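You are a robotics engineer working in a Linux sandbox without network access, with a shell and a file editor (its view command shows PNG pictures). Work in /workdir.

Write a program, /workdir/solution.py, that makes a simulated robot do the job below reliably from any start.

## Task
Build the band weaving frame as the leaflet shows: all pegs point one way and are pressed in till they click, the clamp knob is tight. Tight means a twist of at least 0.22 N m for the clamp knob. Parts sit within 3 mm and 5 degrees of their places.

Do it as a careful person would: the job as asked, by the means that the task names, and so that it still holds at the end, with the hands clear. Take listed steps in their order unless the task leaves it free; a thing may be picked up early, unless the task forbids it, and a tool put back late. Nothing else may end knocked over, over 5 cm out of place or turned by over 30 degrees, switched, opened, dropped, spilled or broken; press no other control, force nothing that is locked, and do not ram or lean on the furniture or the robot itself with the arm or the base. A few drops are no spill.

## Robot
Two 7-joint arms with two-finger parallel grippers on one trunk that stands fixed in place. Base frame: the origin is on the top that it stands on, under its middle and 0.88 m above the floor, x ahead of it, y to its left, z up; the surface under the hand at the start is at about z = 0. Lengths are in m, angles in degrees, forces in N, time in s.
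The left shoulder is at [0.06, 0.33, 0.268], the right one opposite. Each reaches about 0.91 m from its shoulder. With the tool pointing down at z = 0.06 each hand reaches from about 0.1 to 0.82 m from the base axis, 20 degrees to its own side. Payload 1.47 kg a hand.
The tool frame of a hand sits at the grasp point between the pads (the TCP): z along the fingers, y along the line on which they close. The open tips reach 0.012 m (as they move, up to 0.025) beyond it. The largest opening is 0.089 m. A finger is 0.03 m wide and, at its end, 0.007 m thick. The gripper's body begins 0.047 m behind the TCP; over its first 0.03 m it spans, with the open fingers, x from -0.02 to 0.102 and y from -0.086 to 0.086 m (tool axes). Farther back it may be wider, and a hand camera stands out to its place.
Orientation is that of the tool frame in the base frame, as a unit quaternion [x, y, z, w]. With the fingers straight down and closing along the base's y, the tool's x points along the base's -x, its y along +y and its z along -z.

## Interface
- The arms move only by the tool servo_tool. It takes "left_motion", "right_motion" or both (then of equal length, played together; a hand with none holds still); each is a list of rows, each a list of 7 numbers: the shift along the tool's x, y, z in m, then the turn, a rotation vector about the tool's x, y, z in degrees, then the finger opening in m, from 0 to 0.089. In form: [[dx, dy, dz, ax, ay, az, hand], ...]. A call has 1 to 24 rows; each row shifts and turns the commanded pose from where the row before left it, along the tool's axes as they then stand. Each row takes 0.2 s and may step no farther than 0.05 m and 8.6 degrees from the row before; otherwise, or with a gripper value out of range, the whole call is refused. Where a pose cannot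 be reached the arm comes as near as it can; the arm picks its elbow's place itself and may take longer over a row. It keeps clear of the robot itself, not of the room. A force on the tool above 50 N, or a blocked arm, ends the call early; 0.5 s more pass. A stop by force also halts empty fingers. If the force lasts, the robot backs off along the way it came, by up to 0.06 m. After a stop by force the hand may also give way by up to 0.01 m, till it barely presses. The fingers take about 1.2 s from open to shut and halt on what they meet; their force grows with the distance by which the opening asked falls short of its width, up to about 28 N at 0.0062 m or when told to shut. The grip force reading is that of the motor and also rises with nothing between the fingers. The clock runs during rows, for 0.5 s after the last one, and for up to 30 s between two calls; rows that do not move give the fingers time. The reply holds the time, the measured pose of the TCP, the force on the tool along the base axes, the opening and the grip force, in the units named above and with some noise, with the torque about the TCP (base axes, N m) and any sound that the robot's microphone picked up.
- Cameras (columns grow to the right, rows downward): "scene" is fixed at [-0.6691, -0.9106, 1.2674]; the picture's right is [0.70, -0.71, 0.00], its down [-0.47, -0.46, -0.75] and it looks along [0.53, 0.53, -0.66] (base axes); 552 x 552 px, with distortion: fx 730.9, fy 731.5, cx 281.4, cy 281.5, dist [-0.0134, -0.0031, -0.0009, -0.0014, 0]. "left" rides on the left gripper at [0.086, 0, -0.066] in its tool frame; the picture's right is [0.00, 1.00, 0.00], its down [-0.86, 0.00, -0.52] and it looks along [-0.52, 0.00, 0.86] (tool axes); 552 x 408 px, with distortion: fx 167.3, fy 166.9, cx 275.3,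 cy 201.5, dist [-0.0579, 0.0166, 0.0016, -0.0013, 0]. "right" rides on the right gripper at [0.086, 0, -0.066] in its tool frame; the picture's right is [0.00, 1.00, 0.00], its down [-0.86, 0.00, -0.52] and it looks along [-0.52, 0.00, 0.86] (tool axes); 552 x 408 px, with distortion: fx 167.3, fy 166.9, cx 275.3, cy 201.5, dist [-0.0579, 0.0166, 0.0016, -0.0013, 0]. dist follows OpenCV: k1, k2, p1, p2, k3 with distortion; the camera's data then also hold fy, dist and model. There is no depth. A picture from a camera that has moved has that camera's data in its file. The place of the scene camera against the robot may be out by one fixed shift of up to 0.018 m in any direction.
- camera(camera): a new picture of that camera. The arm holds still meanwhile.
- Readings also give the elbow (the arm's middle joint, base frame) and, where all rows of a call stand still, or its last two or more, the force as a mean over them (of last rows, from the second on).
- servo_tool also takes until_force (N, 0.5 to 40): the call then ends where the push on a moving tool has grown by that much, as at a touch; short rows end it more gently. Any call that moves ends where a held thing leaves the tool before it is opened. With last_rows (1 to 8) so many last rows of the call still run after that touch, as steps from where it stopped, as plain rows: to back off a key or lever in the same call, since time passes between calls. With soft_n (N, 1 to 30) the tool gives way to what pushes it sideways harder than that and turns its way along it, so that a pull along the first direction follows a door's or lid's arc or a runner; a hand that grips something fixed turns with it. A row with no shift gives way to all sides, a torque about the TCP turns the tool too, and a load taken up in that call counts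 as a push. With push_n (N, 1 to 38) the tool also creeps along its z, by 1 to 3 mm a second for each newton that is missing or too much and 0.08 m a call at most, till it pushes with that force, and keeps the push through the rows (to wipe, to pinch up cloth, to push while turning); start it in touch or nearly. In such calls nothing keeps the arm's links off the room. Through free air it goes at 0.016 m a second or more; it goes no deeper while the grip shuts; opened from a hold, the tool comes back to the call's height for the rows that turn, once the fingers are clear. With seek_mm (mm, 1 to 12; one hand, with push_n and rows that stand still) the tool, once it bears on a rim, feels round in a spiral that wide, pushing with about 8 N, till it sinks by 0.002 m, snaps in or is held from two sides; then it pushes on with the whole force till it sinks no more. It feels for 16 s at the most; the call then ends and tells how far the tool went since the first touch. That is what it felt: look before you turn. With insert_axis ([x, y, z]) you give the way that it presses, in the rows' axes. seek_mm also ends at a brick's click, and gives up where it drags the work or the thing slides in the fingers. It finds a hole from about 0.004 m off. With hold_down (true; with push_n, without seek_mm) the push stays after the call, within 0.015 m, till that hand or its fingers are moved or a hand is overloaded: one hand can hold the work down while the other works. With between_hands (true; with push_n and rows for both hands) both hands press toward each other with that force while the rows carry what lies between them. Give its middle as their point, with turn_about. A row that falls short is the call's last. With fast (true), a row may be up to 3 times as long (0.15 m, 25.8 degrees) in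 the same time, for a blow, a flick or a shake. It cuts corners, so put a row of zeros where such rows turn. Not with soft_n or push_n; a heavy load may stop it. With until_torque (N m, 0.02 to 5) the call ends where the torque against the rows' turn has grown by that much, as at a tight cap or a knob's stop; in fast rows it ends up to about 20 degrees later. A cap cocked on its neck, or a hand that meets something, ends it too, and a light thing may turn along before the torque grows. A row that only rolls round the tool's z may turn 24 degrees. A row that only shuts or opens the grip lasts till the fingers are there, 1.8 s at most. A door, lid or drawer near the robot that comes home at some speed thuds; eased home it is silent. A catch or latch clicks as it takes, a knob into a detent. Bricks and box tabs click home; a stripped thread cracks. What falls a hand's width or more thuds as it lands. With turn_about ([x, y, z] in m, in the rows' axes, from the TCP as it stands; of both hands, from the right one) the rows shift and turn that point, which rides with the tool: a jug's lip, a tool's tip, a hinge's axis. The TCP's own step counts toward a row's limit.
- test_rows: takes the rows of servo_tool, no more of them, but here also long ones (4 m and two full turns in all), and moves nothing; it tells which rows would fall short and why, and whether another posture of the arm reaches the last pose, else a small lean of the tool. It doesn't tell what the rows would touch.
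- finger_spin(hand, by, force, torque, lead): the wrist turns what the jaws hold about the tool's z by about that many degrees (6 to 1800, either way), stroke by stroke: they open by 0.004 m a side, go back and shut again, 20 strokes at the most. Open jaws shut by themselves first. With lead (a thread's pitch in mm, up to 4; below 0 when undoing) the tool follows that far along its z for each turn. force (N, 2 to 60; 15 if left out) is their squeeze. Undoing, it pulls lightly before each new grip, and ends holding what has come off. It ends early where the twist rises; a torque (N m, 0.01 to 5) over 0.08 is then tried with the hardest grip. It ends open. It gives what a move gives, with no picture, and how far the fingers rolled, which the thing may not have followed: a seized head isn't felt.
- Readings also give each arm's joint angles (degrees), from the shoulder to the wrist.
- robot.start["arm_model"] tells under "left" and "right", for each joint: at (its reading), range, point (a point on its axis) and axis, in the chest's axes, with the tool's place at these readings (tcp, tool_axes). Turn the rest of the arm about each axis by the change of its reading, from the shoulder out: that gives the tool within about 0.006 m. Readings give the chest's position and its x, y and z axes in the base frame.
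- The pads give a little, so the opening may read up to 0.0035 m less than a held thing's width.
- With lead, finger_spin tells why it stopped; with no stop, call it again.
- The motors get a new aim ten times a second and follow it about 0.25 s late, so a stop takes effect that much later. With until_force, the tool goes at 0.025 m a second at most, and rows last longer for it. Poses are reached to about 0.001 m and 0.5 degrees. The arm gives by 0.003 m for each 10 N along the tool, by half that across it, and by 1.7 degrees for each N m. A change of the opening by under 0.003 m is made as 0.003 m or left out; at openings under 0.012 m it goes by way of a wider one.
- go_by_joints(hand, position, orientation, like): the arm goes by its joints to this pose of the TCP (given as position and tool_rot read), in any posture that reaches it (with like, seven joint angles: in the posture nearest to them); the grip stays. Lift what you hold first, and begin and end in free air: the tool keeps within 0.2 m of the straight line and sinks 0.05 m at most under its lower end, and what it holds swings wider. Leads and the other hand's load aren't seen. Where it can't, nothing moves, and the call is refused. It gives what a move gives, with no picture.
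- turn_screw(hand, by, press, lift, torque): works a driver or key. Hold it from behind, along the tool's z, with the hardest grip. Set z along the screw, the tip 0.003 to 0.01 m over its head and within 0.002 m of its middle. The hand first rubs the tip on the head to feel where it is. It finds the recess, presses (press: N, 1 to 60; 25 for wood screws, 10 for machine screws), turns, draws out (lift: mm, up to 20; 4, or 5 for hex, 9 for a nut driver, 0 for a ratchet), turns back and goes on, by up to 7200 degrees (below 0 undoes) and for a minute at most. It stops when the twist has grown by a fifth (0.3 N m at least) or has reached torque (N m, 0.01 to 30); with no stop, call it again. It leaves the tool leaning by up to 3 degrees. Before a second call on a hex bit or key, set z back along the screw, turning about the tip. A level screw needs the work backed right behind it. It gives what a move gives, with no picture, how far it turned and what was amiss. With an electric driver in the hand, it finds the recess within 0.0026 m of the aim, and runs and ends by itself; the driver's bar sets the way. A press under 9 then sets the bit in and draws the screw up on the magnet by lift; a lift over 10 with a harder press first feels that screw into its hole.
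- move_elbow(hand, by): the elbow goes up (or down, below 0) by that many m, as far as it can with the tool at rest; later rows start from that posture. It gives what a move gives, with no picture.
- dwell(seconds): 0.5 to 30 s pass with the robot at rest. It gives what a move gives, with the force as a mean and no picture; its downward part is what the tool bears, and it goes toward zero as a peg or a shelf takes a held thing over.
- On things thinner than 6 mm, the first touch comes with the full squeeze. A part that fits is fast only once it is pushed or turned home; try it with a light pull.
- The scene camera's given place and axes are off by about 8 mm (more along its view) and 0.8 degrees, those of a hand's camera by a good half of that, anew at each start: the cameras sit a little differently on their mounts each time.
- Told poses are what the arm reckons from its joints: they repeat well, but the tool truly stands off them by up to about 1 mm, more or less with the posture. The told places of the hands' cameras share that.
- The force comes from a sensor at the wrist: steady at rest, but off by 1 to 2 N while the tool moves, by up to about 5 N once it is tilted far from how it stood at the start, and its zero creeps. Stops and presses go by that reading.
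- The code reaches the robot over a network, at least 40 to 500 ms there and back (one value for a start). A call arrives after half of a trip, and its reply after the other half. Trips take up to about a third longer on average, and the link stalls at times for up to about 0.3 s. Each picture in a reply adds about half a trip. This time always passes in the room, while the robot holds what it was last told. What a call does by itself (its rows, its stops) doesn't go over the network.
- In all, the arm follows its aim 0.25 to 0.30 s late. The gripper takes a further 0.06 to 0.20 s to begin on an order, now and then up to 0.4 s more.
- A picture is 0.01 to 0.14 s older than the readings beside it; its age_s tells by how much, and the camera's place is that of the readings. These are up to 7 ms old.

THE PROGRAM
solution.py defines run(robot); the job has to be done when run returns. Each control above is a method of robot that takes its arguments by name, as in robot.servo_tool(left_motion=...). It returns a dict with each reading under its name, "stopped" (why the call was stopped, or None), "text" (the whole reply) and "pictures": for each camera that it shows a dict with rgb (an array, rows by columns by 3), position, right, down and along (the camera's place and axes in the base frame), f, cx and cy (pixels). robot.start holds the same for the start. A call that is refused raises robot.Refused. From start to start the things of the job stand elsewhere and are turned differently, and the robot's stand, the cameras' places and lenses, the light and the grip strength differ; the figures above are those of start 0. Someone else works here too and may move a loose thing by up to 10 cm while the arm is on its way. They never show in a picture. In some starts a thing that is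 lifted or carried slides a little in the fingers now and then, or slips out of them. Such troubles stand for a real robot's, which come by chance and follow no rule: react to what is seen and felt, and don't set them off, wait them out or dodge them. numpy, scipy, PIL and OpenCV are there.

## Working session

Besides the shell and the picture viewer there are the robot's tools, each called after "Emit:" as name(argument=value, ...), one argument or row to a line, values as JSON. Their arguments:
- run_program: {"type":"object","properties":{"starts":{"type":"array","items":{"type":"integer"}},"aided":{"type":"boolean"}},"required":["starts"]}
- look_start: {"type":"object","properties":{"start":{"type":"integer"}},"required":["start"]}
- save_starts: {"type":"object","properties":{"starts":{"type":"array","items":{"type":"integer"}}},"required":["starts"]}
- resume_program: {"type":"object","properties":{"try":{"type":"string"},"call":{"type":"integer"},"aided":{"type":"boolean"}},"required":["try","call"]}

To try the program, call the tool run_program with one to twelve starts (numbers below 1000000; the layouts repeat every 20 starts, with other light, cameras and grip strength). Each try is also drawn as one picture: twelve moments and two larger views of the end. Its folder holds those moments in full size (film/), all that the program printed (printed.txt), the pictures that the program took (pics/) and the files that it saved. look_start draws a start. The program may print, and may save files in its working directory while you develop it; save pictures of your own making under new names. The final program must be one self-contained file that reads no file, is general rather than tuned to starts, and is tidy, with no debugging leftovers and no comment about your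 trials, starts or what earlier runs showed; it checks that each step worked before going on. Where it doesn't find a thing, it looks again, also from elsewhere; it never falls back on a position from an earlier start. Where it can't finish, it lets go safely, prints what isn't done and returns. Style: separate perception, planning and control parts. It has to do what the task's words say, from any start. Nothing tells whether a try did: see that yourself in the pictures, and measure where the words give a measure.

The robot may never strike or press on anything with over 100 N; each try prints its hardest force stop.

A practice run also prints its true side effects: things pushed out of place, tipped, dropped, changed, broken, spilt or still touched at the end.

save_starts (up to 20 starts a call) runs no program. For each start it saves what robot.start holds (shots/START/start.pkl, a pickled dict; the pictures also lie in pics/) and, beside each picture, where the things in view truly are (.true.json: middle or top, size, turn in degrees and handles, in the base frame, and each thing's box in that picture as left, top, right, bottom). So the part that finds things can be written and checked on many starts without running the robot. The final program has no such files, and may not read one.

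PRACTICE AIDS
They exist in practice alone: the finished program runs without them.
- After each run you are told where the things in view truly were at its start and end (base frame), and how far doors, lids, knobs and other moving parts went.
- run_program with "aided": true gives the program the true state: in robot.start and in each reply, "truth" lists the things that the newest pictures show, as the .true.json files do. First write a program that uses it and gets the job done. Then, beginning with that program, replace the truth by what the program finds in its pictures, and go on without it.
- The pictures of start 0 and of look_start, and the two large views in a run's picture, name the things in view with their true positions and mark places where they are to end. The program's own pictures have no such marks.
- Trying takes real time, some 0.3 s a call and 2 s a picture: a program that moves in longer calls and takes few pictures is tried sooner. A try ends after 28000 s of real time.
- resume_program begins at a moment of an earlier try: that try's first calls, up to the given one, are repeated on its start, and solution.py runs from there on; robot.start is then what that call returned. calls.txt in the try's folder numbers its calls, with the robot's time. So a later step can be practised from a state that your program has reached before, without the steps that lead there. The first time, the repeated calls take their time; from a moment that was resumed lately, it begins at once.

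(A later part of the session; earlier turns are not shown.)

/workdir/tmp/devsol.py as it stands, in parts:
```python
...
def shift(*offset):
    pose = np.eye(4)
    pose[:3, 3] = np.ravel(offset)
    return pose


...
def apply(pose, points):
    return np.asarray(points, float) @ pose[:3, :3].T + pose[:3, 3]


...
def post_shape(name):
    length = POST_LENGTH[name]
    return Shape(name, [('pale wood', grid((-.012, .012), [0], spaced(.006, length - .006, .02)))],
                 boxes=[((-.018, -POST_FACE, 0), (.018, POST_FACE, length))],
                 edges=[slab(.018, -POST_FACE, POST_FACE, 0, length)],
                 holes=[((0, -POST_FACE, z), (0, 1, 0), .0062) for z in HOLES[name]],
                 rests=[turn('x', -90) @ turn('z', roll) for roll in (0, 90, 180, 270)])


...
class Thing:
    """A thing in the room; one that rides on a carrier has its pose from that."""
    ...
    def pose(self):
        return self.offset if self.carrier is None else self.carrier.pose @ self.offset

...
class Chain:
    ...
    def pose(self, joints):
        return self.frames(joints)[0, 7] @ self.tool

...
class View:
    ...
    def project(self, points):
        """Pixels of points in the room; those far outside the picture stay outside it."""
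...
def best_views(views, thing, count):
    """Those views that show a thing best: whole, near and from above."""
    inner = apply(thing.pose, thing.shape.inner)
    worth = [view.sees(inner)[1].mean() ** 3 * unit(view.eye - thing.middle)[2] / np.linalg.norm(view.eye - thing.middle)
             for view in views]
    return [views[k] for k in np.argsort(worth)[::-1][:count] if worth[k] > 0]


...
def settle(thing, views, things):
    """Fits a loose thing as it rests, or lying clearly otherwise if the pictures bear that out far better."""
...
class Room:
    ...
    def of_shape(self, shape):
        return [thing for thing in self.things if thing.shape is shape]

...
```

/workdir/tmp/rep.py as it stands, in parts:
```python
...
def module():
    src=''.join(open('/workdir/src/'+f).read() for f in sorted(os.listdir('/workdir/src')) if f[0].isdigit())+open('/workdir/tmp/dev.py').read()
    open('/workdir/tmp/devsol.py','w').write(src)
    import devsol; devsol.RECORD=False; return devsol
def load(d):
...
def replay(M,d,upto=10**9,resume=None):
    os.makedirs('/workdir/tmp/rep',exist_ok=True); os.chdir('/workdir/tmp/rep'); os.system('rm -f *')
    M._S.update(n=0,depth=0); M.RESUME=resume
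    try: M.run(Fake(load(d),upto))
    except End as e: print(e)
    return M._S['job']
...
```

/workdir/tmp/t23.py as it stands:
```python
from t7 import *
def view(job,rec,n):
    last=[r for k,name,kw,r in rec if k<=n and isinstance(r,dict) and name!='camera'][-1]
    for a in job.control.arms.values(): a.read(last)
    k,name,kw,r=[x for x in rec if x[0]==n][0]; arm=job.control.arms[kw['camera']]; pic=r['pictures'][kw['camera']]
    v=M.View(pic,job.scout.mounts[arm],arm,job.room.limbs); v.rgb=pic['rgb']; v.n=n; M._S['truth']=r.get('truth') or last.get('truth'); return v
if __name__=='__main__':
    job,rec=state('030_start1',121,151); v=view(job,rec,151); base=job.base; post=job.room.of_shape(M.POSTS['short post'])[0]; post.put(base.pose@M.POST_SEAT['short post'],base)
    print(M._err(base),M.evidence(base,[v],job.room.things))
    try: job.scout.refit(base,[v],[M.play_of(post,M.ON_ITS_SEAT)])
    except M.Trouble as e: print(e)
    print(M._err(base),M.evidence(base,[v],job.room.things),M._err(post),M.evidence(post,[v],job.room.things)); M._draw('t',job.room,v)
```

Emit:
run_program(
  starts=[62,63,64,65,66,67,68,70,72,78],
  aided=true,
)

```text
start 62: the program ran to its end; ended at 965 s after 458 calls; force stops 0; side effects: none; picture: runs/036_start62/film.png
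truly, at the start (base frame, m): weaving frame base middle [0.3, 0.075, 0.053], turned -103.0 degrees; short frame post middle [0.231, -0.134, 0.01], turned -92.0 degrees; tall frame post middle [0.237, -0.216, 0.01], turned -94.0 degrees; tension block middle [0.315, 0.324, 0.031], turned -85.0 degrees; brass washer middle [0.196, 0.373, 0.019], turned -85.0 degrees; warp peg middle [0.193, 0.525, 0.024], turned -85.0 degrees; dark heddle peg middle [0.198, 0.479, 0.024], turned -85.0 degrees; warp peg middle [0.202, 0.433, 0.024], turned -85.0 degrees; warp peg middle [0.313, 0.536, 0.024], turned -85.0 degrees; warp peg middle [0.317, 0.49, 0.024], turned -85.0 degrees; warp peg middle [0.321, 0.444, 0.024], turned -85.0 degrees; warp peg middle [0.326, 0.398, 0.024], turned -85.0 degrees; clamp knob middle [0.203, 0.304, 0.018], turned -85.0 degrees; weaving frame leaflet middle [0.53, 0.145, 0.133], turned -90.0 degrees; gummed tape dispenser lever middle [0.155, 0.872, 0.186], turned to -0.0 degrees (shut 0.0, open 65.0); rubber stamp middle [0.12, 0.71, 0.039], turned -90.0 degrees
truly, at the end (base frame, m): 
truly, parts that move: gummed tape dispenser lever turns from 0 (shut) to 65 (open) degrees: -0 at the start, -0 to -0 on the way, -0 at the end; stapler arm turns from 0 (shut) to 9 (open) degrees: -0 at the start, -0 to -0 on the way, -0 at the end; mailing carton front flap turns from 0 (shut) to 170 (open) degrees: 100 at the start, 100 to 100 on the way, 100 at the end; kitchen scale tare button slides from 0 (shut) to 2 (open) mm: -0 at the start, -0 to -0 on the way, -0 at the end
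setting the base before the robot: the pictures of the base do not agree
the short post: the short post slipped out of the left hand
the short post: no hand can bring the short post to its place
the short post: no hand can bring the short post to its place
the short post: no hand can bring the short post to its place
the short post: no hand can bring the short post to its place
the short post: no hand can bring the short post to its place
Not done: the short post, the tall post, peg 3 of the short post, peg 4 of the tall post, the tension block, the washer, the clamp knob, tightening the knob.
calls 458 real 1130s cpu 224s

start 63: the program ran to its end; ended at 1228 s after 676 calls; force stops 0; side effects: none; picture: runs/036_start63/film.png
truly, at the start (base frame, m): weaving frame base middle [0.32, 0.078, 0.053], turned -83.0 degrees; short frame post middle [0.244, -0.128, 0.01], turned -92.0 degrees; tall frame post middle [0.233, -0.215, 0.01], turned -99.0 degrees; tension block middle [0.314, 0.322, 0.031], turned -87.0 degrees; brass washer middle [0.197, 0.375, 0.019], turned -87.0 degrees; warp peg middle [0.2, 0.527, 0.024], turned -87.0 degrees; dark heddle peg middle [0.203, 0.481, 0.024], turned -87.0 degrees; warp peg middle [0.205, 0.435, 0.024], turned -87.0 degrees; warp peg middle [0.32, 0.533, 0.024], turned -87.0 degrees; warp peg middle [0.323, 0.487, 0.024], turned -87.0 degrees; warp peg middle [0.325, 0.441, 0.024], turned -87.0 degrees; warp peg middle [0.328, 0.395, 0.024], turned -87.0 degrees; clamp knob middle [0.201, 0.306, 0.018], turned -87.0 degrees; weaving frame leaflet middle [0.53, 0.145, 0.133], turned -90.0 degrees; gummed tape dispenser lever middle [0.155, 0.872, 0.186], turned to -0.0 degrees (shut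 0.0, open 65.0); mailing carton front flap middle [0.679, -0.118, 0.139], turned to 100.0 degrees (shut 0.0, open 170.0)
truly, at the end (base frame, m): weaving frame base middle [0.292, 0.076, 0.053], turned 98.0 degrees; short frame post middle [0.254, 0.051, 0.119], turned 98.0 degrees; tall frame post middle [0.235, 0.184, 0.137], turned 98.0 degrees; tension block middle [0.391, 0.151, 0.019], turned 6.0 degrees; brass washer middle [0.197, 0.375, 0.019], turned -87.0 degrees; warp peg middle [0.2, 0.527, 0.024], turned -87.0 degrees; dark heddle peg middle [0.203, 0.481, 0.024], turned -87.0 degrees; warp peg middle [0.205, 0.435, 0.024], turned -87.0 degrees; warp peg middle [0.278, 0.19, 0.222], turned 98.0 degrees; warp peg middle [0.322, 0.487, 0.024], turned -87.0 degrees; warp peg middle [0.296, 0.057, 0.187], turned 98.0 degrees; warp peg middle [0.327, 0.395, 0.024], turned -87.0 degrees; clamp knob middle [0.201, 0.306, 0.018], turned -87.0 degrees; bag sealer arm middle [0.11, -0.784, 0.141], turned to 20.0 degrees (shut 20.0, open 0.0); gummed tape dispenser lever middle [0.155, 0.872, 0.186], turned to -0.0 degrees (shut 0.0, open 65.0); stapler arm middle [0.203, 0.601, 0.041], turned to -0.0 degrees (shut 0.0, open 9.0)
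truly, parts that move: gummed tape dispenser lever turns from 0 (shut) to 65 (open) degrees: -0 at the start, -0 to -0 on the way, -0 at the end; mailing carton front flap turns from 0 (shut) to 170 (open) degrees: 100 at the start, 100 to 100 on the way, 100 at the end; stapler arm turns from 0 (shut) to 9 (open) degrees: -0 at the start, -0 to -0 on the way, -0 at the end; kitchen scale tare button slides from 0 (shut) to 2 (open) mm: -0 at the start, -0 to -0 on the way, -0 at the end; bag sealer arm turns from 20 (shut) to 0 (open) degrees: 20 at the start, 20 to 20 on the way, 20 at the end; card embosser roller yoke slides from 0 (shut) to 4 (open) mm: 0 at the start, 0 to 0 on the way, 0 at the end
peg 3 of the short post: the warp peg slipped out of the left hand
the tension block: the tension block slipped out of the left hand
the tension block: no hand can bring the tension block to its place
the tension block: no hand has room at the tension block
the tension block: no hand has room at the tension block
the tension block: no hand can bring the tension block to its place
the tension block: no hand can bring the tension block to its place
Not done: the tension block, the washer, the clamp knob, tightening the knob.
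calls 676 real 1775s cpu 541s

start 64: the program ran to its end; ended at 660 s after 413 calls; force stops 0; side effects: none; picture: runs/036_start64/film.png
truly, at the start (base frame, m): weaving frame base middle [0.249, 0.06, 0.053], turned 124.0 degrees; short frame post middle [0.199, -0.16, 0.01], turned 95.0 degrees; tall frame post middle [0.249, -0.233, 0.01], turned -96.0 degrees; tension block middle [0.314, 0.309, 0.031], turned -86.0 degrees; brass washer middle [0.197, 0.362, 0.019], turned -86.0 degrees; warp peg middle [0.199, 0.513, 0.024], turned -86.0 degrees; dark heddle peg middle [0.202, 0.467, 0.024], turned -86.0 degrees; warp peg middle [0.205, 0.421, 0.024], turned -86.0 degrees; warp peg middle [0.318, 0.521, 0.024], turned -86.0 degrees; warp peg middle [0.321, 0.475, 0.024], turned -86.0 degrees; warp peg middle [0.324, 0.429, 0.024], turned -86.0 degrees; warp peg middle [0.327, 0.383, 0.024], turned -86.0 degrees; clamp knob middle [0.202, 0.292, 0.018], turned -86.0 degrees; gummed tape dispenser lever middle [0.155, 0.872, 0.186], turned to -0.0 degrees (shut 0.0, open 65.0); weaving frame leaflet middle [0.53, 0.145, 0.133], turned -90.0 degrees; rubber stamp middle [0.12, 0.71, 0.039], turned -90.0 degrees
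truly, at the end (base frame, m): weaving frame base middle [0.291, 0.06, 0.053], turned 95.0 degrees; short frame post middle [0.198, -0.071, 0.01], turned 14.0 degrees; tall frame post middle [0.249, -0.233, 0.01], turned -96.0 degrees; tension block middle [0.314, 0.309, 0.031], turned -86.0 degrees; brass washer middle [0.197, 0.362, 0.019], turned -86.0 degrees; warp peg middle [0.199, 0.513, 0.024], turned -86.0 degrees; dark heddle peg middle [0.202, 0.467, 0.024], turned -86.0 degrees; warp peg middle [0.205, 0.421, 0.024], turned -86.0 degrees; warp peg middle [0.318, 0.521, 0.024], turned -86.0 degrees; warp peg middle [0.321, 0.475, 0.024], turned -86.0 degrees; warp peg middle [0.324, 0.429, 0.024], turned -86.0 degrees; warp peg middle [0.327, 0.383, 0.024], turned -86.0 degrees; clamp knob middle [0.202, 0.292, 0.018], turned -86.0 degrees; bag sealer arm middle [0.11, -0.784, 0.141], turned to 20.0 degrees (shut 20.0, open 0.0); stapler arm middle [0.171, 0.6, 0.041], turned to -0.0 degrees (shut 0.0, open 9.0); bag sealer plug middle [0.393, -0.57, 0.085], turned -90.0 degrees
truly, parts that move: gummed tape dispenser lever turns from 0 (shut) to 65 (open) degrees: -0 at the start, -0 to -0 on the way, -0 at the end; stapler arm turns from 0 (shut) to 9 (open) degrees: -0 at the start, -0 to -0 on the way, -0 at the end; kitchen scale tare button slides from 0 (shut) to 2 (open) mm: -0 at the start, -0 to -0 on the way, -0 at the end; bag sealer arm turns from 20 (shut) to 0 (open) degrees: 20 at the start, 20 to 20 on the way, 20 at the end; packing table top center drawer slides from 0 (shut) to 288 (open) mm: 0 at the start, 0 to 0 on the way, 0 at the end
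the short post: the short post slipped out of the right hand
the short post: no hand has room at the short post
the short post: no hand has room at the short post
the short post: no hand has room at the short post
the short post: no hand has room at the short post
the short post: no hand has room at the short post
Not done: the short post, the tall post, peg 3 of the short post, peg 4 of the tall post, the tension block, the washer, the clamp knob, tightening the knob.
calls 413 real 834s cpu 149s

start 65: the program ran to its end; ended at 1234 s after 740 calls; force stops 0; side effects: none; picture: runs/036_start65/film.png
truly, at the start (base frame, m): weaving frame base middle [0.238, 0.122, 0.053], turned 4.0 degrees; short frame post middle [0.206, -0.124, 0.01], turned 106.0 degrees; tall frame post middle [0.172, -0.239, 0.01], turned -92.0 degrees; tension block middle [0.309, 0.317, 0.031], turned -82.0 degrees; brass washer middle [0.189, 0.361, 0.019], turned -82.0 degrees; warp peg middle [0.178, 0.512, 0.024], turned -82.0 degrees; dark heddle peg middle [0.185, 0.466, 0.024], turned -82.0 degrees; warp peg middle [0.191, 0.42, 0.024], turned -82.0 degrees; warp peg middle [0.297, 0.529, 0.024], turned -82.0 degrees; warp peg middle [0.303, 0.483, 0.024], turned -82.0 degrees; warp peg middle [0.31, 0.438, 0.024], turned -82.0 degrees; warp peg middle [0.316, 0.392, 0.024], turned -82.0 degrees; clamp knob middle [0.198, 0.291, 0.018], turned -82.0 degrees; gummed tape dispenser lever middle [0.155, 0.872, 0.186], turned to -0.0 degrees (shut 0.0, open 65.0); rubber stamp middle [0.12, 0.71, 0.039], turned -90.0 degrees; repair ticket middle [0.02, 0.71, 0.001], turned -90.0 degrees
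truly, at the end (base frame, m): weaving frame base middle [0.238, 0.122, 0.053], turned 4.0 degrees; short frame post middle [0.206, -0.124, 0.01], turned 106.0 degrees; tall frame post middle [0.172, -0.239, 0.01], turned -92.0 degrees; tension block middle [0.309, 0.317, 0.031], turned -82.0 degrees; brass washer middle [0.189, 0.361, 0.019], turned -82.0 degrees; warp peg middle [0.178, 0.512, 0.024], turned -82.0 degrees; dark heddle peg middle [0.185, 0.466, 0.024], turned -82.0 degrees; warp peg middle [0.191, 0.42, 0.024], turned -82.0 degrees; warp peg middle [0.297, 0.529, 0.024], turned -82.0 degrees; warp peg middle [0.303, 0.483, 0.024], turned -82.0 degrees; warp peg middle [0.31, 0.438, 0.024], turned -82.0 degrees; warp peg middle [0.316, 0.392, 0.024], turned -82.0 degrees; clamp knob middle [0.198, 0.291, 0.018], turned -82.0 degrees; bag sealer arm middle [0.11, -0.784, 0.141], turned to 20.0 degrees (shut 20.0, open 0.0); bag sealer plug middle [0.393, -0.57, 0.085], turned -90.0 degrees; stapler arm middle [0.311, 0.609, 0.041], turned to -0.0 degrees (shut 0.0, open 9.0)
truly, parts that move: gummed tape dispenser lever turns from 0 (shut) to 65 (open) degrees: -0 at the start, -0 to -0 on the way, -0 at the end; stapler arm turns from 0 (shut) to 9 (open) degrees: -0 at the start, -0 to -0 on the way, -0 at the end; kitchen scale tare button slides from 0 (shut) to 2 (open) mm: -0 at the start, -0 to -0 on the way, -0 at the end; bag sealer arm turns from 20 (shut) to 0 (open) degrees: 20 at the start, 20 to 20 on the way, 20 at the end
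setting the base before the robot: a warp peg is not to be seen
setting the base before the robot: a warp peg is not to be seen
setting the base before the robot: a warp peg is not to be seen
setting the base before the robot: a warp peg is not to be seen
setting the base before the robot: a warp peg is not to be seen
setting the base before the robot: a warp peg is not to be seen
Not done: setting the base before the robot, the short post, the tall post, peg 3 of the short post, peg 4 of the tall post, the tension block, the washer, the clamp knob, tightening the knob.
calls 740 real 1413s cpu 266s

start 66: the program ran to its end; ended at 2126 s after 1030 calls; force stops 0; side effects: none; picture: runs/036_start66/film.png
truly, at the start (base frame, m): weaving frame base middle [0.234, -0.124, 0.053], turned -80.0 degrees; short frame post middle [0.254, -0.342, 0.01], turned -94.0 degrees; tall frame post middle [0.264, -0.432, 0.01], turned -100.0 degrees; tension block middle [0.323, 0.11, 0.031], turned -90.0 degrees; brass washer middle [0.21, 0.17, 0.019], turned -90.0 degrees; warp peg middle [0.221, 0.321, 0.024], turned -90.0 degrees; dark heddle peg middle [0.221, 0.275, 0.024], turned -90.0 degrees; warp peg middle [0.221, 0.229, 0.024], turned -90.0 degrees; warp peg middle [0.341, 0.321, 0.024], turned -90.0 degrees; warp peg middle [0.341, 0.275, 0.024], turned -90.0 degrees; warp peg middle [0.341, 0.229, 0.024], turned -90.0 degrees; warp peg middle [0.341, 0.183, 0.024], turned -90.0 degrees; clamp knob middle [0.21, 0.1, 0.018], turned -90.0 degrees; weaving frame leaflet middle [0.53, -0.055, 0.133], turned -90.0 degrees; stapler arm middle [0.33, 0.41, 0.041], turned to -0.0 degrees (shut 0.0, open 9.0); stapler middle [0.329,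 0.41, 0.016], turned 1.0 degrees
truly, at the end (base frame, m): weaving frame base middle [0.236, -0.126, 0.053], turned 95.0 degrees; short frame post middle [0.195, -0.15, 0.119], turned 95.0 degrees; tall frame post middle [0.183, -0.016, 0.137], turned 95.0 degrees; tension block middle [0.236, -0.251, 0.066], turned 95.0 degrees; brass washer middle [0.428, -0.088, 0.002], turned -107.0 degrees; warp peg middle [0.221, 0.322, 0.024], turned -90.0 degrees; dark heddle peg middle [0.221, 0.276, 0.024], turned -90.0 degrees; warp peg middle [0.221, 0.23, 0.024], turned -90.0 degrees; warp peg middle [0.341, 0.323, 0.024], turned -90.0 degrees; warp peg middle [0.226, -0.012, 0.222], turned 95.0 degrees; warp peg middle [0.238, -0.146, 0.187], turned 95.0 degrees; warp peg middle [0.251, -0.142, 0.049], turned 109.0 degrees; clamp knob middle [0.212, 0.134, 0.018], turned -166.0 degrees; kitchen scale tare button middle [0.214, -0.625, 0.019], slid to -0.0 (shut 0.0, open 0.002); bag sealer plug middle [0.393, -0.77, 0.085], turned -90.0 degrees; kitchen scale middle [0.3, -0.57, 0.009], turned -90.0 degrees
truly, parts that move: stapler arm turns from 0 (shut) to 9 (open) degrees: -0 at the start, -0 to -0 on the way, -0 at the end; gummed tape dispenser lever turns from 0 (shut) to 65 (open) degrees: -0 at the start, -0 to -0 on the way, -0 at the end; kitchen scale tare button slides from 0 (shut) to 2 (open) mm: -0 at the start, -0 to -0 on the way, -0 at the end; card embosser crank turns from 0 (shut) to 360 (open) degrees: 0 at the start, 0 to 0 on the way, 0 at the end; card embosser roller turns from 0 (shut) to 360 (open) degrees: 0 at the start, 0 to 0 on the way, 0 at the end
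the short post: the base is not where it was
the tall post: the tall post slipped out of the right hand
peg 3 of the short post: the warp peg slipped out of the right hand
peg 4 of the tall post: there is no room for a hand at the post
the tension block: the tension block slipped out of the left hand
the washer: the washer slipped out of the left hand
the washer: the hand meets something on its way to the washer
the washer: the hand meets something on its way to the washer
the washer: the fingers shut to 0 mm, which is not the washer
the washer: no hand has room at the washer
the washer: no hand has room at the washer
Not done: the washer, the clamp knob, tightening the knob.
calls 1030 real 2288s cpu 270s

start 67: the program ran to its end; ended at 1869 s after 1084 calls; force stops 0; side effects: none; picture: runs/036_start67/film.png
truly, at the start (base frame, m): weaving frame base middle [0.236, -0.036, 0.053], turned 162.0 degrees; short frame post middle [0.232, -0.229, 0.01], turned -106.0 degrees; tall frame post middle [0.258, -0.333, 0.01], turned -91.0 degrees; tension block middle [0.323, 0.21, 0.031], turned -90.0 degrees; brass washer middle [0.21, 0.27, 0.019], turned -90.0 degrees; warp peg middle [0.221, 0.421, 0.024], turned -90.0 degrees; dark heddle peg middle [0.221, 0.375, 0.024], turned -90.0 degrees; warp peg middle [0.221, 0.329, 0.024], turned -90.0 degrees; warp peg middle [0.341, 0.421, 0.024], turned -90.0 degrees; warp peg middle [0.341, 0.375, 0.024], turned -90.0 degrees; warp peg middle [0.341, 0.329, 0.024], turned -90.0 degrees; warp peg middle [0.341, 0.283, 0.024], turned -90.0 degrees; clamp knob middle [0.21, 0.2, 0.018], turned -90.0 degrees; weaving frame leaflet middle [0.53, 0.045, 0.133], turned -90.0 degrees;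 stapler arm middle [0.281, 0.484, 0.041], turned to -0.0 degrees (shut 0.0, open 9.0); mount board card middle [0.45, 0.42, 0.002], turned -90.0 degrees
truly, at the end (base frame, m): 
truly, parts that move: stapler arm turns from 0 (shut) to 9 (open) degrees: -0 at the start, -0 to -0 on the way, -0 at the end; gummed tape dispenser lever turns from 0 (shut) to 65 (open) degrees: -0 at the start, -0 to -0 on the way, -0 at the end; kitchen scale tare button slides from 0 (shut) to 2 (open) mm: -0 at the start, -0 to -0 on the way, -0 at the end; bag sealer arm turns from 20 (shut) to 0 (open) degrees: 20 at the start, 20 to 20 on the way, 20 at the end
peg 3 of the short post: the warp peg slipped out of the right hand
the washer: the washer slipped out of the left hand
the clamp knob: the clamp knob slipped out of the left hand
the clamp knob: no hand can bring the clamp knob to its place
the clamp knob: no hand can bring the clamp knob to its place
the clamp knob: no hand can bring the clamp knob to its place
the clamp knob: no hand can bring the clamp knob to its place
the clamp knob: no hand can bring the clamp knob to its place
Not done: the clamp knob, tightening the knob.
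calls 1084 real 2708s cpu 903s

start 68: the program ran to its end; ended at 1197 s after 756 calls; force stops 0; side effects: none; picture: runs/036_start68/film.png
truly, at the start (base frame, m): weaving frame base middle [0.248, 0.089, 0.053], turned 164.0 degrees; short frame post middle [0.173, -0.125, 0.01], turned -95.0 degrees; tall frame post middle [0.175, -0.23, 0.01], turned -102.0 degrees; tension block middle [0.323, 0.31, 0.031], turned -90.0 degrees; brass washer middle [0.21, 0.37, 0.019], turned -90.0 degrees; warp peg middle [0.221, 0.521, 0.024], turned -90.0 degrees; dark heddle peg middle [0.221, 0.475, 0.024], turned -90.0 degrees; warp peg middle [0.221, 0.429, 0.024], turned -90.0 degrees; warp peg middle [0.341, 0.521, 0.024], turned -90.0 degrees; warp peg middle [0.341, 0.475, 0.024], turned -90.0 degrees; warp peg middle [0.341, 0.429, 0.024], turned -90.0 degrees; warp peg middle [0.341, 0.383, 0.024], turned -90.0 degrees; clamp knob middle [0.21, 0.3, 0.018], turned -90.0 degrees; gummed tape dispenser lever middle [0.155, 0.872, 0.186], turned to -0.0 degrees (shut 0.0, open 65.0); weaving frame leaflet middle [0.53, 0.145, 0.133], turned -90.0 degrees; rubber stamp middle [0.12, 0.71, 0.039], turned -90.0 degrees
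truly, at the end (base frame, m): weaving frame base middle [0.318, 0.034, 0.053], turned 106.0 degrees; tall frame post middle [0.246, 0.134, 0.137], turned 106.0 degrees; tension block middle [0.317, 0.339, 0.026], turned 130.0 degrees; brass washer middle [0.21, 0.37, 0.019], turned -90.0 degrees; warp peg middle [0.221, 0.521, 0.024], turned -90.0 degrees; dark heddle peg middle [0.221, 0.475, 0.024], turned -90.0 degrees; warp peg middle [0.221, 0.429, 0.024], turned -90.0 degrees; warp peg middle [0.288, 0.145, 0.222], turned 106.0 degrees; warp peg middle [0.341, 0.475, 0.024], turned -90.0 degrees; warp peg middle [0.341, 0.383, 0.024], turned -90.0 degrees; clamp knob middle [0.21, 0.3, 0.018], turned -90.0 degrees; bag sealer arm middle [0.11, -0.784, 0.141], turned to 20.0 degrees (shut 20.0, open 0.0); gummed tape dispenser lever middle [0.155, 0.872, 0.186], turned to -0.0 degrees (shut 0.0, open 65.0); bag sealer plug middle [0.393, -0.57, 0.085], turned -90.0 degrees; stapler arm middle [0.296, 0.604, 0.041], turned to -0.0 degrees (shut 0.0, open 9.0); rubber stamp middle [0.12, 0.71, 0.039], turned -90.0 degrees
truly, parts that move: gummed tape dispenser lever turns from 0 (shut) to 65 (open) degrees: -0 at the start, -0 to -0 on the way, -0 at the end; mailing carton front flap turns from 0 (shut) to 170 (open) degrees: 100 at the start, 100 to 100 on the way, 100 at the end; stapler arm turns from 0 (shut) to 9 (open) degrees: -0 at the start, -0 to -0 on the way, -0 at the end; kitchen scale tare button slides from 0 (shut) to 2 (open) mm: -0 at the start, -0 to -0 on the way, -0 at the end; bag sealer arm turns from 20 (shut) to 0 (open) degrees: 20 at the start, 20 to 20 on the way, 20 at the end; packing table top center drawer slides from 0 (shut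) to 288 (open) mm: 0 at the start, 0 to 0 on the way, 0 at the end
the short post: the base is not where it was
the tall post: the tall post slipped out of the left hand
peg 3 of the short post: the warp peg is not where it was
the tension block: the tension block slipped out of the left hand
the tension block: no hand has room at the tension block
the tension block: no hand has room at the tension block
the tension block: no hand has room at the tension block
the tension block: no hand has room at the tension block
the tension block: no hand has room at the tension block
Not done: the tension block, the washer, the clamp knob, tightening the knob.
calls 756 real 1398s cpu 172s

start 70: the program ran to its end; ended at 1389 s after 700 calls; force stops 0; side effects: none; picture: runs/036_start70/film.png
truly, at the start (base frame, m): weaving frame base middle [0.248, -0.066, 0.053], turned 180.0 degrees; short frame post middle [0.174, -0.227, 0.01], turned -92.0 degrees; tall frame post middle [0.298, -0.341, 0.01], turned -87.0 degrees; tension block middle [0.313, 0.203, 0.031], turned -90.0 degrees; brass washer middle [0.2, 0.264, 0.019], turned -90.0 degrees; warp peg middle [0.211, 0.414, 0.024], turned -90.0 degrees; dark heddle peg middle [0.211, 0.368, 0.024], turned -90.0 degrees; warp peg middle [0.211, 0.322, 0.024], turned -90.0 degrees; warp peg middle [0.331, 0.414, 0.024], turned -90.0 degrees; warp peg middle [0.331, 0.368, 0.024], turned -90.0 degrees; warp peg middle [0.331, 0.322, 0.024], turned -90.0 degrees; warp peg middle [0.331, 0.276, 0.024], turned -90.0 degrees; clamp knob middle [0.199, 0.194, 0.018], turned -90.0 degrees; weaving frame leaflet middle [0.53, 0.045, 0.133], turned -90.0 degrees; stapler arm middle [0.27,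 0.507, 0.041], turned to -0.0 degrees (shut 0.0, open 9.0); stapler middle [0.269, 0.508, 0.016], turned -9.0 degrees
truly, at the end (base frame, m): weaving frame base middle [0.31, -0.038, 0.053], turned 105.0 degrees; short frame post middle [0.275, -0.069, 0.119], turned 105.0 degrees; tall frame post middle [0.24, 0.061, 0.137], turned 105.0 degrees; tension block middle [0.333, -0.162, 0.066], turned 105.0 degrees; warp peg middle [0.211, 0.415, 0.024], turned -90.0 degrees; dark heddle peg middle [0.211, 0.369, 0.024], turned -90.0 degrees; warp peg middle [0.211, 0.323, 0.024], turned -90.0 degrees; warp peg middle [0.317, -0.058, 0.187], turned 105.0 degrees; warp peg middle [0.331, 0.368, 0.024], turned -90.0 degrees; warp peg middle [0.331, 0.322, 0.024], turned -90.0 degrees; warp peg middle [0.281, 0.073, 0.222], turned 105.0 degrees; clamp knob middle [0.303, -0.17, 0.098], turned -150.0 degrees; bag sealer plug middle [0.393, -0.67, 0.085], turned -90.0 degrees; stapler arm middle [0.27, 0.507, 0.041], turned to -0.0 degrees (shut 0.0, open 9.0); rubber stamp middle [0.12, 0.61, 0.039], turned -90.0 degrees; kitchen scale tare button middle [0.214, -0.525, 0.019], slid to -0.0 (shut 0.0, open 0.002)
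truly, parts that move: stapler arm turns from 0 (shut) to 9 (open) degrees: -0 at the start, -0 to -0 on the way, -0 at the end; gummed tape dispenser lever turns from 0 (shut) to 65 (open) degrees: -0 at the start, -0 to -0 on the way, -0 at the end; mailing carton front flap turns from 0 (shut) to 170 (open) degrees: 100 at the start, 100 to 100 on the way, 100 at the end; kitchen scale tare button slides from 0 (shut) to 2 (open) mm: -0 at the start, -0 to -0 on the way, -0 at the end; bag sealer arm turns from 20 (shut) to 0 (open) degrees: 20 at the start, 20 to 20 on the way, 20 at the end; card embosser crank turns from 0 (shut) to 360 (open) degrees: 0 at the start, 0 to 0 on the way, 0 at the end
the tall post: the tall post slipped out of the right hand
peg 3 of the short post: the warp peg slipped out of the right hand
peg 3 of the short post: the right arm was stopped: stopped (right hand): the held thing left the tool; the commanded pose is now the measured one
the clamp knob: the clamp knob slipped out of the left hand
The frame is built.
calls 700 real 1674s cpu 175s

start 72: the program ran to its end; ended at 1676 s after 870 calls; force stops 0; side effects: none; picture: runs/036_start72/film.png
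truly, at the start (base frame, m): weaving frame base middle [0.24, -0.027, 0.053], turned 172.0 degrees; short frame post middle [0.202, -0.208, 0.01], turned 101.0 degrees; tall frame post middle [0.309, -0.325, 0.01], turned -91.0 degrees; tension block middle [0.322, 0.203, 0.031], turned -90.0 degrees; brass washer middle [0.208, 0.263, 0.019], turned -90.0 degrees; warp peg middle [0.218, 0.413, 0.024], turned -90.0 degrees; dark heddle peg middle [0.218, 0.367, 0.024], turned -90.0 degrees; warp peg middle [0.219, 0.321, 0.024], turned -90.0 degrees; warp peg middle [0.338, 0.414, 0.024], turned -90.0 degrees; warp peg middle [0.338, 0.368, 0.024], turned -90.0 degrees; warp peg middle [0.339, 0.322, 0.024], turned -90.0 degrees; warp peg middle [0.339, 0.276, 0.024], turned -90.0 degrees; clamp knob middle [0.209, 0.193, 0.018], turned -90.0 degrees; weaving frame leaflet middle [0.53, 0.045, 0.133], turned -90.0 degrees; mount board card middle [0.45, 0.42, 0.002], turned -90.0 degrees; stapler arm middle [0.224, 0.5, 0.041], turned to -0.0 degrees (shut 0.0, open 9.0)
truly, at the end (base frame, m): weaving frame base middle [0.3, -0.029, 0.053], turned 115.0 degrees; short frame post middle [0.27, -0.065, 0.119], turned 115.0 degrees; tall frame post middle [0.214, 0.057, 0.137], turned 115.0 degrees; tension block middle [0.343, -0.147, 0.066], turned 115.0 degrees; brass washer middle [0.314, -0.161, 0.086], turned -176.0 degrees; warp peg middle [0.226, 0.402, 0.024], turned -91.0 degrees; dark heddle peg middle [0.225, 0.356, 0.024], turned -90.0 degrees; warp peg middle [0.225, 0.31, 0.024], turned -90.0 degrees; warp peg middle [0.253, 0.075, 0.222], turned 115.0 degrees; warp peg middle [0.346, 0.355, 0.024], turned -91.0 degrees; warp peg middle [0.31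, -0.047, 0.187], turned 115.0 degrees; warp peg middle [0.344, 0.264, 0.024], turned -90.0 degrees; clamp knob middle [0.314, -0.161, 0.098], turned 162.0 degrees; gummed tape dispenser lever middle [0.155, 0.772, 0.186], turned to -0.0 degrees (shut 0.0, open 65.0); bag sealer plug middle [0.393, -0.67, 0.085], turned -90.0 degrees; stapler arm middle [0.224, 0.5, 0.041], turned to -0.0 degrees (shut 0.0, open 9.0)
truly, parts that move: stapler arm turns from 0 (shut) to 9 (open) degrees: -0 at the start, -0 to -0 on the way, -0 at the end; gummed tape dispenser lever turns from 0 (shut) to 65 (open) degrees: -0 at the start, -0 to -0 on the way, -0 at the end; kitchen scale tare button slides from 0 (shut) to 2 (open) mm: -0 at the start, -0 to -0 on the way, -0 at the end; bag sealer arm turns from 20 (shut) to 0 (open) degrees: 20 at the start, 20 to 20 on the way, 20 at the end; mailing carton front flap turns from 0 (shut) to 170 (open) degrees: 100 at the start, 100 to 100 on the way, 100 at the end; card embosser crank turns from 0 (shut) to 360 (open) degrees: 0 at the start, 0 to 0 on the way, 0 at the end
peg 3 of the short post: the warp peg slipped out of the right hand
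peg 3 of the short post: the right arm was stopped: stopped (right hand): the held thing left the tool; the commanded pose is now the measured one
the washer: the base is not where it was
the clamp knob: the clamp knob is not where it was
the clamp knob: the clamp knob slipped out of the left hand
The frame is built.
calls 870 real 1965s cpu 281s

start 78: the program ran to its end; ended at 1403 s after 722 calls; force stops 0; side effects: none; picture: runs/036_start78/film.png
truly, at the start (base frame, m): weaving frame base middle [0.248, 0.1, 0.053], turned 5.0 degrees; short frame post middle [0.208, -0.114, 0.01], turned 93.0 degrees; tall frame post middle [0.215, -0.201, 0.01], turned -77.0 degrees; tension block middle [0.326, 0.284, 0.027], turned 81.0 degrees; brass washer middle [0.21, 0.37, 0.019], turned -90.0 degrees; warp peg middle [0.221, 0.521, 0.024], turned -90.0 degrees; dark heddle peg middle [0.221, 0.475, 0.024], turned -90.0 degrees; warp peg middle [0.221, 0.429, 0.024], turned -90.0 degrees; warp peg middle [0.341, 0.521, 0.024], turned -90.0 degrees; warp peg middle [0.341, 0.475, 0.024], turned -90.0 degrees; warp peg middle [0.341, 0.429, 0.024], turned -90.0 degrees; warp peg middle [0.341, 0.383, 0.024], turned -90.0 degrees; clamp knob middle [0.21, 0.3, 0.018], turned -90.0 degrees; weaving frame leaflet middle [0.53, 0.145, 0.133], turned -90.0 degrees; gummed tape dispenser lever middle [0.155, 0.872, 0.186], turned to -0.0 degrees (shut 0.0, open 65.0); mailing carton front flap middle [0.677, -0.137, 0.139], turned to 100.0 degrees (shut 0.0, open 170.0)
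truly, at the end (base frame, m): weaving frame base middle [0.306, 0.087, 0.053], turned 89.0 degrees; short frame post middle [0.263, 0.067, 0.119], turned 89.0 degrees; tall frame post middle [0.265, 0.202, 0.137], turned 89.0 degrees; tension block middle [0.295, -0.038, 0.066], turned 89.0 degrees; brass washer middle [0.262, -0.038, 0.086], turned 161.0 degrees; dark heddle peg middle [0.221, 0.475, 0.024], turned -90.0 degrees; warp peg middle [0.221, 0.429, 0.024], turned -90.0 degrees; warp peg middle [0.307, 0.066, 0.187], turned 89.0 degrees; warp peg middle [0.308, 0.202, 0.222], turned 89.0 degrees; warp peg middle [0.341, 0.429, 0.024], turned -90.0 degrees; warp peg middle [0.341, 0.383, 0.024], turned -90.0 degrees; clamp knob middle [0.262, -0.038, 0.098], turned -165.0 degrees; bag sealer arm middle [0.11, -0.784, 0.141], turned to 20.0 degrees (shut 20.0, open 0.0); gummed tape dispenser lever middle [0.155, 0.872, 0.186], turned to -0.0 degrees (shut 0.0, open 65.0); bag sealer plug middle [0.393, -0.57, 0.085], turned -90.0 degrees; rubber stamp middle [0.12, 0.71, 0.039], turned -90.0 degrees
truly, parts that move: gummed tape dispenser lever turns from 0 (shut) to 65 (open) degrees: -0 at the start, -0 to -0 on the way, -0 at the end; mailing carton front flap turns from 0 (shut) to 170 (open) degrees: 100 at the start, 100 to 100 on the way, 100 at the end; stapler arm turns from 0 (shut) to 9 (open) degrees: -0 at the start, -0 to -0 on the way, -0 at the end; kitchen scale tare button slides from 0 (shut) to 2 (open) mm: -0 at the start, -0 to -0 on the way, -0 at the end; card embosser crank turns from 0 (shut) to 360 (open) degrees: 0 at the start, 0 to 0 on the way, 0 at the end; bag sealer arm turns from 20 (shut) to 0 (open) degrees: 20 at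 the start, 20 to 20 on the way, 20 at the end
the tension block: the left hand was stopped: stopped in row 4 (left hand): the force on the tool changed by as much as was asked; the commanded pose now lies on the row's line, as far along as the tool got
the washer: the washer slipped out of the left hand
the clamp knob: the clamp knob slipped out of the left hand
The frame is built.
calls 722 real 1629s cpu 152s
```

```bash
cd /workdir; for s in 62 63 64 66 67 68 70 72 78; do echo "== $s"; grep -E "DROP|haul|TROUBLE" runs/036_start$s/log.txt | cut -c1-130 | awk '{k=$0; sub(/^ *[0-9]+ +[0-9]+ +/,"",k); if(k!=p) print; p=k}'; done; grep -E "take_stock" runs/036_start65/log.txt | head -4; grep -A14 "survey ->" runs/036_start65/log.txt | head -3
```

```text
== 62
 177    352 DROP short post [273. -78. 193.]
 179    356 TROUBLE the short post slipped out of the left hand
 237    458 TROUBLE no hand can bring the short post to its place
== 63
 210    370 DROP warp peg [320. 533.  46.]
 212    374 TROUBLE the warp peg slipped out of the left hand
 393    681 haul -> 0 left c0.00 at[297 -80  63] z[-0.07, 0.42, -0.91] q[ 63  32   0 100  -7  72 -13] [  7.  -39.4  -0. ] [0.4s]
 393    681 haul 
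 409    706 haul -> base err[ 1.4  0.1 -0.2] yaw 100.2/100.0 tilt 0 [1.1s]
 424    736 DROP tension block [385. 167. 263.]
 426    739 TROUBLE the tension block slipped out of the left hand
 467    799 haul -> 0 left c0.00 at[ 303 -116   64] z[-0.07, 0.42, -0.91] q[ 65  38   0  90  -7  76 -13] [-20.   34.6  -0. ] [0.2s
 467    799 haul 
 483    834 haul -> base err[ 1.9  0.6 -0.4] yaw 99.4/99.0 tilt 0 [1.5s]
 483    834 TROUBLE no hand can bring the tension block to its place
 523    922 TROUBLE no hand has room at the tension block
 594   1030 haul -> 1 left c0.00 at[285 -86  54] z[-0.11, 0.7, -0.71] q[ 67  51   0  74 -10  99 -11] [ -7.4 -39.3  -0.1] [0.2s]
 594   1030 haul 
 610   1058 haul -> base err[1.7 1.8 0.1] yaw 97.8/98.0 tilt 0 [1.4s]
 610   1058 TROUBLE no hand can bring the tension block to its place
 656   1159 haul -> 1 left c0.00 at[ 276 -122   56] z[-0.1, 0.7, -0.71] q[ 69  58   0  61  -9 105 -12] [-5.6 39.6 -0.2] [0.2s]
 656   1159 haul 
 671   1189 haul -> base err[2.3 2.4 0.1] yaw 97.2/98.0 tilt 0 [1.4s]
 671   1189 TROUBLE no hand can bring the tension block to its place
== 64
 119    225 DROP short post [177. -73. 189.]
 121    228 TROUBLE the short post slipped out of the right hand
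 178    309 TROUBLE no hand has room at the short post
== 66
 115    249 TROUBLE the base is not where it was
 207    435 DROP tall post [ 256. -107.  322.]
 209    440 TROUBLE the tall post slipped out of the right hand
 314    680 DROP warp peg [ 255. -137.  187.]
 326    704 TROUBLE the warp peg slipped out of the right hand
 456    984 TROUBLE there is no room for a hand at the post
 595   1280 DROP tension block [329. 108.  50.]
 597   1285 TROUBLE the tension block slipped out of the left hand
 741   1568 DROP washer [296. -79. 251.]
 743   1572 TROUBLE the washer slipped out of the left hand
 808   1699 TROUBLE the hand meets something on its way to the washer
 941   1954 TROUBLE the fingers shut to 0 mm, which is not the washer
 982   2027 TROUBLE no hand has room at the washer
== 67
 198    333 DROP warp peg [341. 284. 105.]
 200    337 TROUBLE the warp peg slipped out of the right hand
 506    838 haul -> 0 right c0.03 at[ 296 -190   63] z[-0.07, 0.42, -0.91] q[ 18 -18   0 169  47  35  58] [ -7.1 -39.4  -0. ] [0.4
 506    838 haul 
 524    870 haul -> base err[ 0.4  0.9 -0.6] yaw 99.2/99.0 tilt 0 [1.2s]
 577    965 DROP washer [209. 273.  37.]
 579    968 TROUBLE the washer slipped out of the left hand
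 689   1136 DROP clamp knob [211. 200.  98.]
 691   1140 TROUBLE the clamp knob slipped out of the left hand
 853   1400 TROUBLE no hand can bring the clamp knob to its place
== 68
 119    199 TROUBLE the base is not where it was
 229    372 DROP tall post [ 177. -231.   91.]
 231    376 TROUBLE the tall post slipped out of the left hand
 336    546 TROUBLE the warp peg is not where it was
 501    818 haul -> 0 left c0.00 at[310 -90  63] z[-0.11, 0.41, -0.91] q[ 62  35   0  96  -6  74 -10] [ 10.5 -38.6  -0. ] [0.4s]
 501    818 haul 
 515    842 haul -> base err[-0.6  1.4 -0.3] yaw 105.6/106.0 tilt 0 [1.1s]
 530    868 DROP tension block [322. 309. 163.]
 532    872 TROUBLE the tension block slipped out of the left hand
 581    937 TROUBLE no hand has room at the tension block
== 70
 176    334 DROP tall post [ 298. -342.  162.]
 178    338 TROUBLE the tall post slipped out of the right hand
 270    512 DROP warp peg [330. 276.  44.]
 272    516 TROUBLE the warp peg slipped out of the right hand
 570   1102 DROP clamp knob [ 303. -170.  183.]
 572   1106 TROUBLE the clamp knob slipped out of the left hand
== 72
 234    442 DROP warp peg [339. 276.  45.]
 236    446 TROUBLE the warp peg slipped out of the right hand
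 587   1126 TROUBLE the base is not where it was
 679   1287 TROUBLE the clamp knob is not where it was
 743   1405 DROP clamp knob [ 315. -160.  127.]
 745   1409 TROUBLE the clamp knob slipped out of the left hand
== 78
 321    640 haul -> 0 left c0.00 at[265 -65  63] z[0.0, 0.42, -0.91] q[ 68  26  -1 110 -10  68 -17] [ -0.1 -40.   -0.1] [0.5s]
 321    640 haul 
 334    664 TROUBLE the left hand was stopped: stopped in row 4 (left hand): the force on the tool changed by as much as was asked
 429    846 DROP washer [209. 369.  98.]
 431    850 TROUBLE the washer slipped out of the left hand
 607   1142 DROP clamp knob [264. -37. 134.]
 609   1146 TROUBLE the clamp knob slipped out of the left hand
  24     35   take_stock -> missing [] views 5 [0.3s]
  24     35   take_stock -> missing [] views 5 [0.0s]
  58     82   take_stock -> missing [] views 13 [7.5s]
  83    123   take_stock -> missing ['warp peg'] views 17 [7.7s]
```

```bash
cd /workdir/tmp && cat rep.py | head -40; cat > t40.py <<'EOF'
import rep,numpy as np,cv2,sys
d=sys.argv[1]; rec=rep.load(d)
ims=[(n,list(r['pictures'].values())[0]['rgb']) for n,name,kw,r in rec if name=='camera' and int(sys.argv[2])<=n<=int(sys.argv[3])]
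print([n for n,_ in ims])
ims=[np.ascontiguousarray(i[:,:,::-1]) for _,i in ims][-4:]
while len(ims)<4: ims.append(ims[0]*0)
cv2.imwrite('m.jpg',np.vstack([np.hstack(ims[:2]),np.hstack(ims[2:])]))
EOF
python3 t40.py 036_start65 59 83
```

```text
"""Offline replay of a recorded run: rep.load(dir) -> records; rep.views(dir); rep.replay(dir, upto)"""
import sys,os,pickle,types,cv2,numpy as np
sys.path.insert(0,'/workdir/tmp')
def module():
    src=''.join(open('/workdir/src/'+f).read() for f in sorted(os.listdir('/workdir/src')) if f[0].isdigit())+open('/workdir/tmp/dev.py').read()
    open('/workdir/tmp/devsol.py','w').write(src)
    import devsol; devsol.RECORD=False; return devsol
def load(d):
    out=[]
    with open(f'/workdir/runs/{d}/rec.pkl','rb') as f:
        while True:
            try: n,name,kw,r=pickle.load(f)
            except EOFError: break
            if isinstance(r,dict):
                for p in r['pictures'].values(): p['rgb']=cv2.imdecode(p['rgb'],1)
            out.append((n,name,kw,r))
    return out
class End(BaseException): pass
class Fake:
    class Refused(Exception): pass
    def __init__(s,rec,upto): s.rec=rec; s.start=rec[0][3]; s.k=0; s.upto=upto
    def __getattr__(s,name):
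        def f(**kw):
            s.k+=1
            if s.k>=len(s.rec) or s.rec[s.k][0]>s.upto: raise End('end')
            n,nm,k0,r=s.rec[s.k]
            if nm!=name or k0.get('camera')!=kw.get('camera') or k0.get('hand')!=kw.get('hand'): raise End(f'diverged at {n}: {name} vs {nm}')
            if isinstance(r,str): raise s.Refused(r)
            return r
        return f
def replay(M,d,upto=10**9,resume=None):
    os.makedirs('/workdir/tmp/rep',exist_ok=True); os.chdir('/workdir/tmp/rep'); os.system('rm -f *')
    M._S.update(n=0,depth=0); M.RESUME=resume
    try: M.run(Fake(load(d),upto))
    except End as e: print(e)
    return M._S['job']
def views(M,d,mounts=None):
    rec=load(d); st=rec[0][3]
    if 'arm_model' not in st: st=dict(pickle.load(open(f"/workdir/shots/{int(d.split('start')[1])%20}/start.pkl",'rb')),**st)
    arms={h:M.Arm(st,h) for h in M.HANDS}; mounts=mounts or {h:M.Mount(np.eye(4)) for h in M.HANDS}; V=[]
[66, 69, 78, 83]
```

View /workdir/tmp/m.jpg

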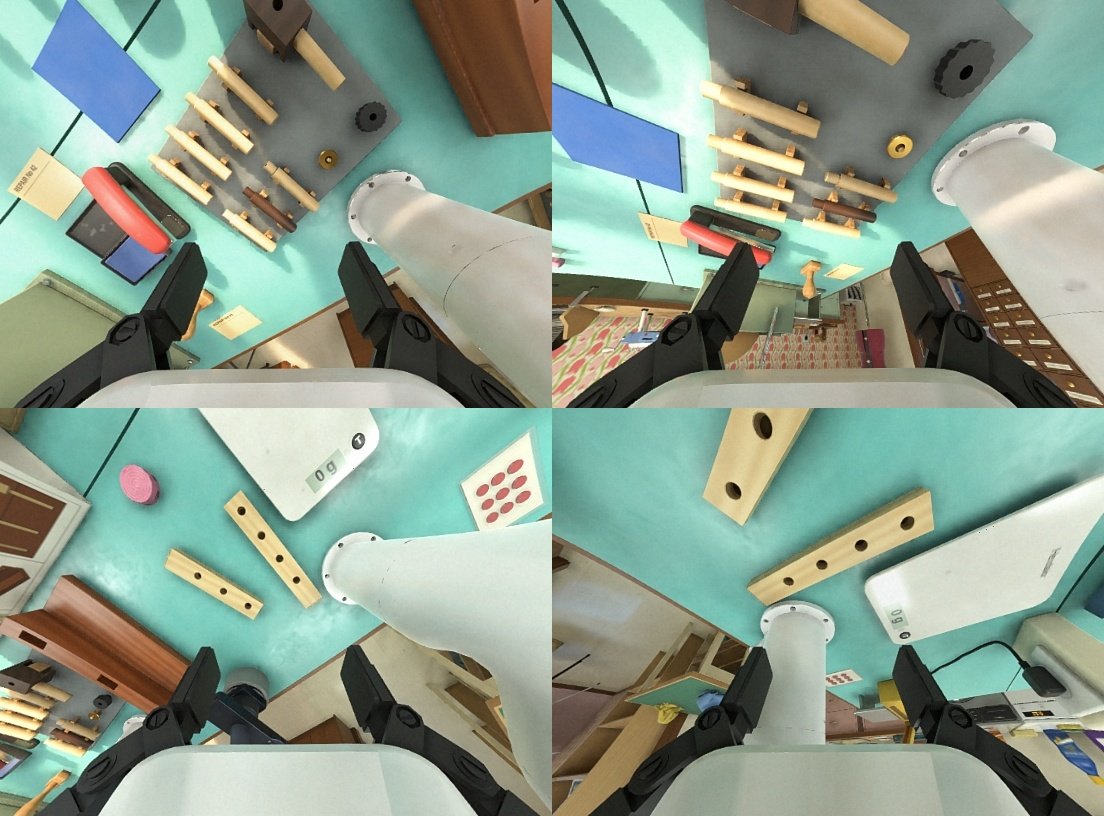

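```bash
cd /workdir/tmp && cat > t41.py <<'EOF'
import rep,numpy as np,cv2,sys
M=rep.module(); d=sys.argv[1]
job=rep.replay(M,d,int(sys.argv[2])); rec=rep.load(d)
from t23 import view
room=job.room; tray=room.of_shape(M.TRAY)[0]
vs=[view(job,rec,n) for n,name,kw,r in rec if name=='camera' and n<=int(sys.argv[2])]
for c in M.CRADLES:
    t=M.Thing(M.WARP_PEG,tray.pose@M.shift(c)); near=M.best_views(vs,t,3); others=[o for o in room.things if o.shape not in M.PEGS]
    e=M.settle(t,near,others); v=near[0]; px=v.project(M.apply(t.pose,t.shape.inner)).round().astype(int)
    print((t.middle*1e3).round(),[v.n for v in near],e.found,e.sought,round(e.colour,2),np.median(v.rgb[px[:,1],px[:,0]],0))
print([t.shape.name for t in room.things])
v=[v for v in vs if v.n==int(sys.argv[3])][0]
cv2.imwrite('/workdir/tmp/m.jpg',np.hstack([v.rgb[:,:,::-1],np.dstack([v.colours[k] for k in ('table','pale wood','brass')])]))
EOF
python3 t41.py 036_start65 83 66
```

```text
end
[296. 530.  24.] [66, 24, 69] 142 150 0.17 [250.  246.5 202. ]
[303. 484.  24.] [66, 69, 24] 139 149 0.2 [251.  246.  202.5]
[309. 439.  24.] [69, 66, 24] 140 154 0.31 [255.  250.  193.5]
[316. 393.  24.] [69, 66, 24] 132 150 0.83 [208.  174.5 120. ]
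[178. 512.  24.] [66, 24, 69] 165 182 0.14 [250. 248. 210.]
[184. 466.  24.] [66, 69, 24] 182 182 0.05 [129.5  90.5  66. ]
[190. 420.  24.] [66, 69, 24] 181 183 0.93 [213.5 181.5 130. ]
['base', 'leaflet', 'tray', 'tall post', 'short post', 'tension block', 'dark peg', 'warp peg', 'warp peg', 'clamp knob', 'washer']
```

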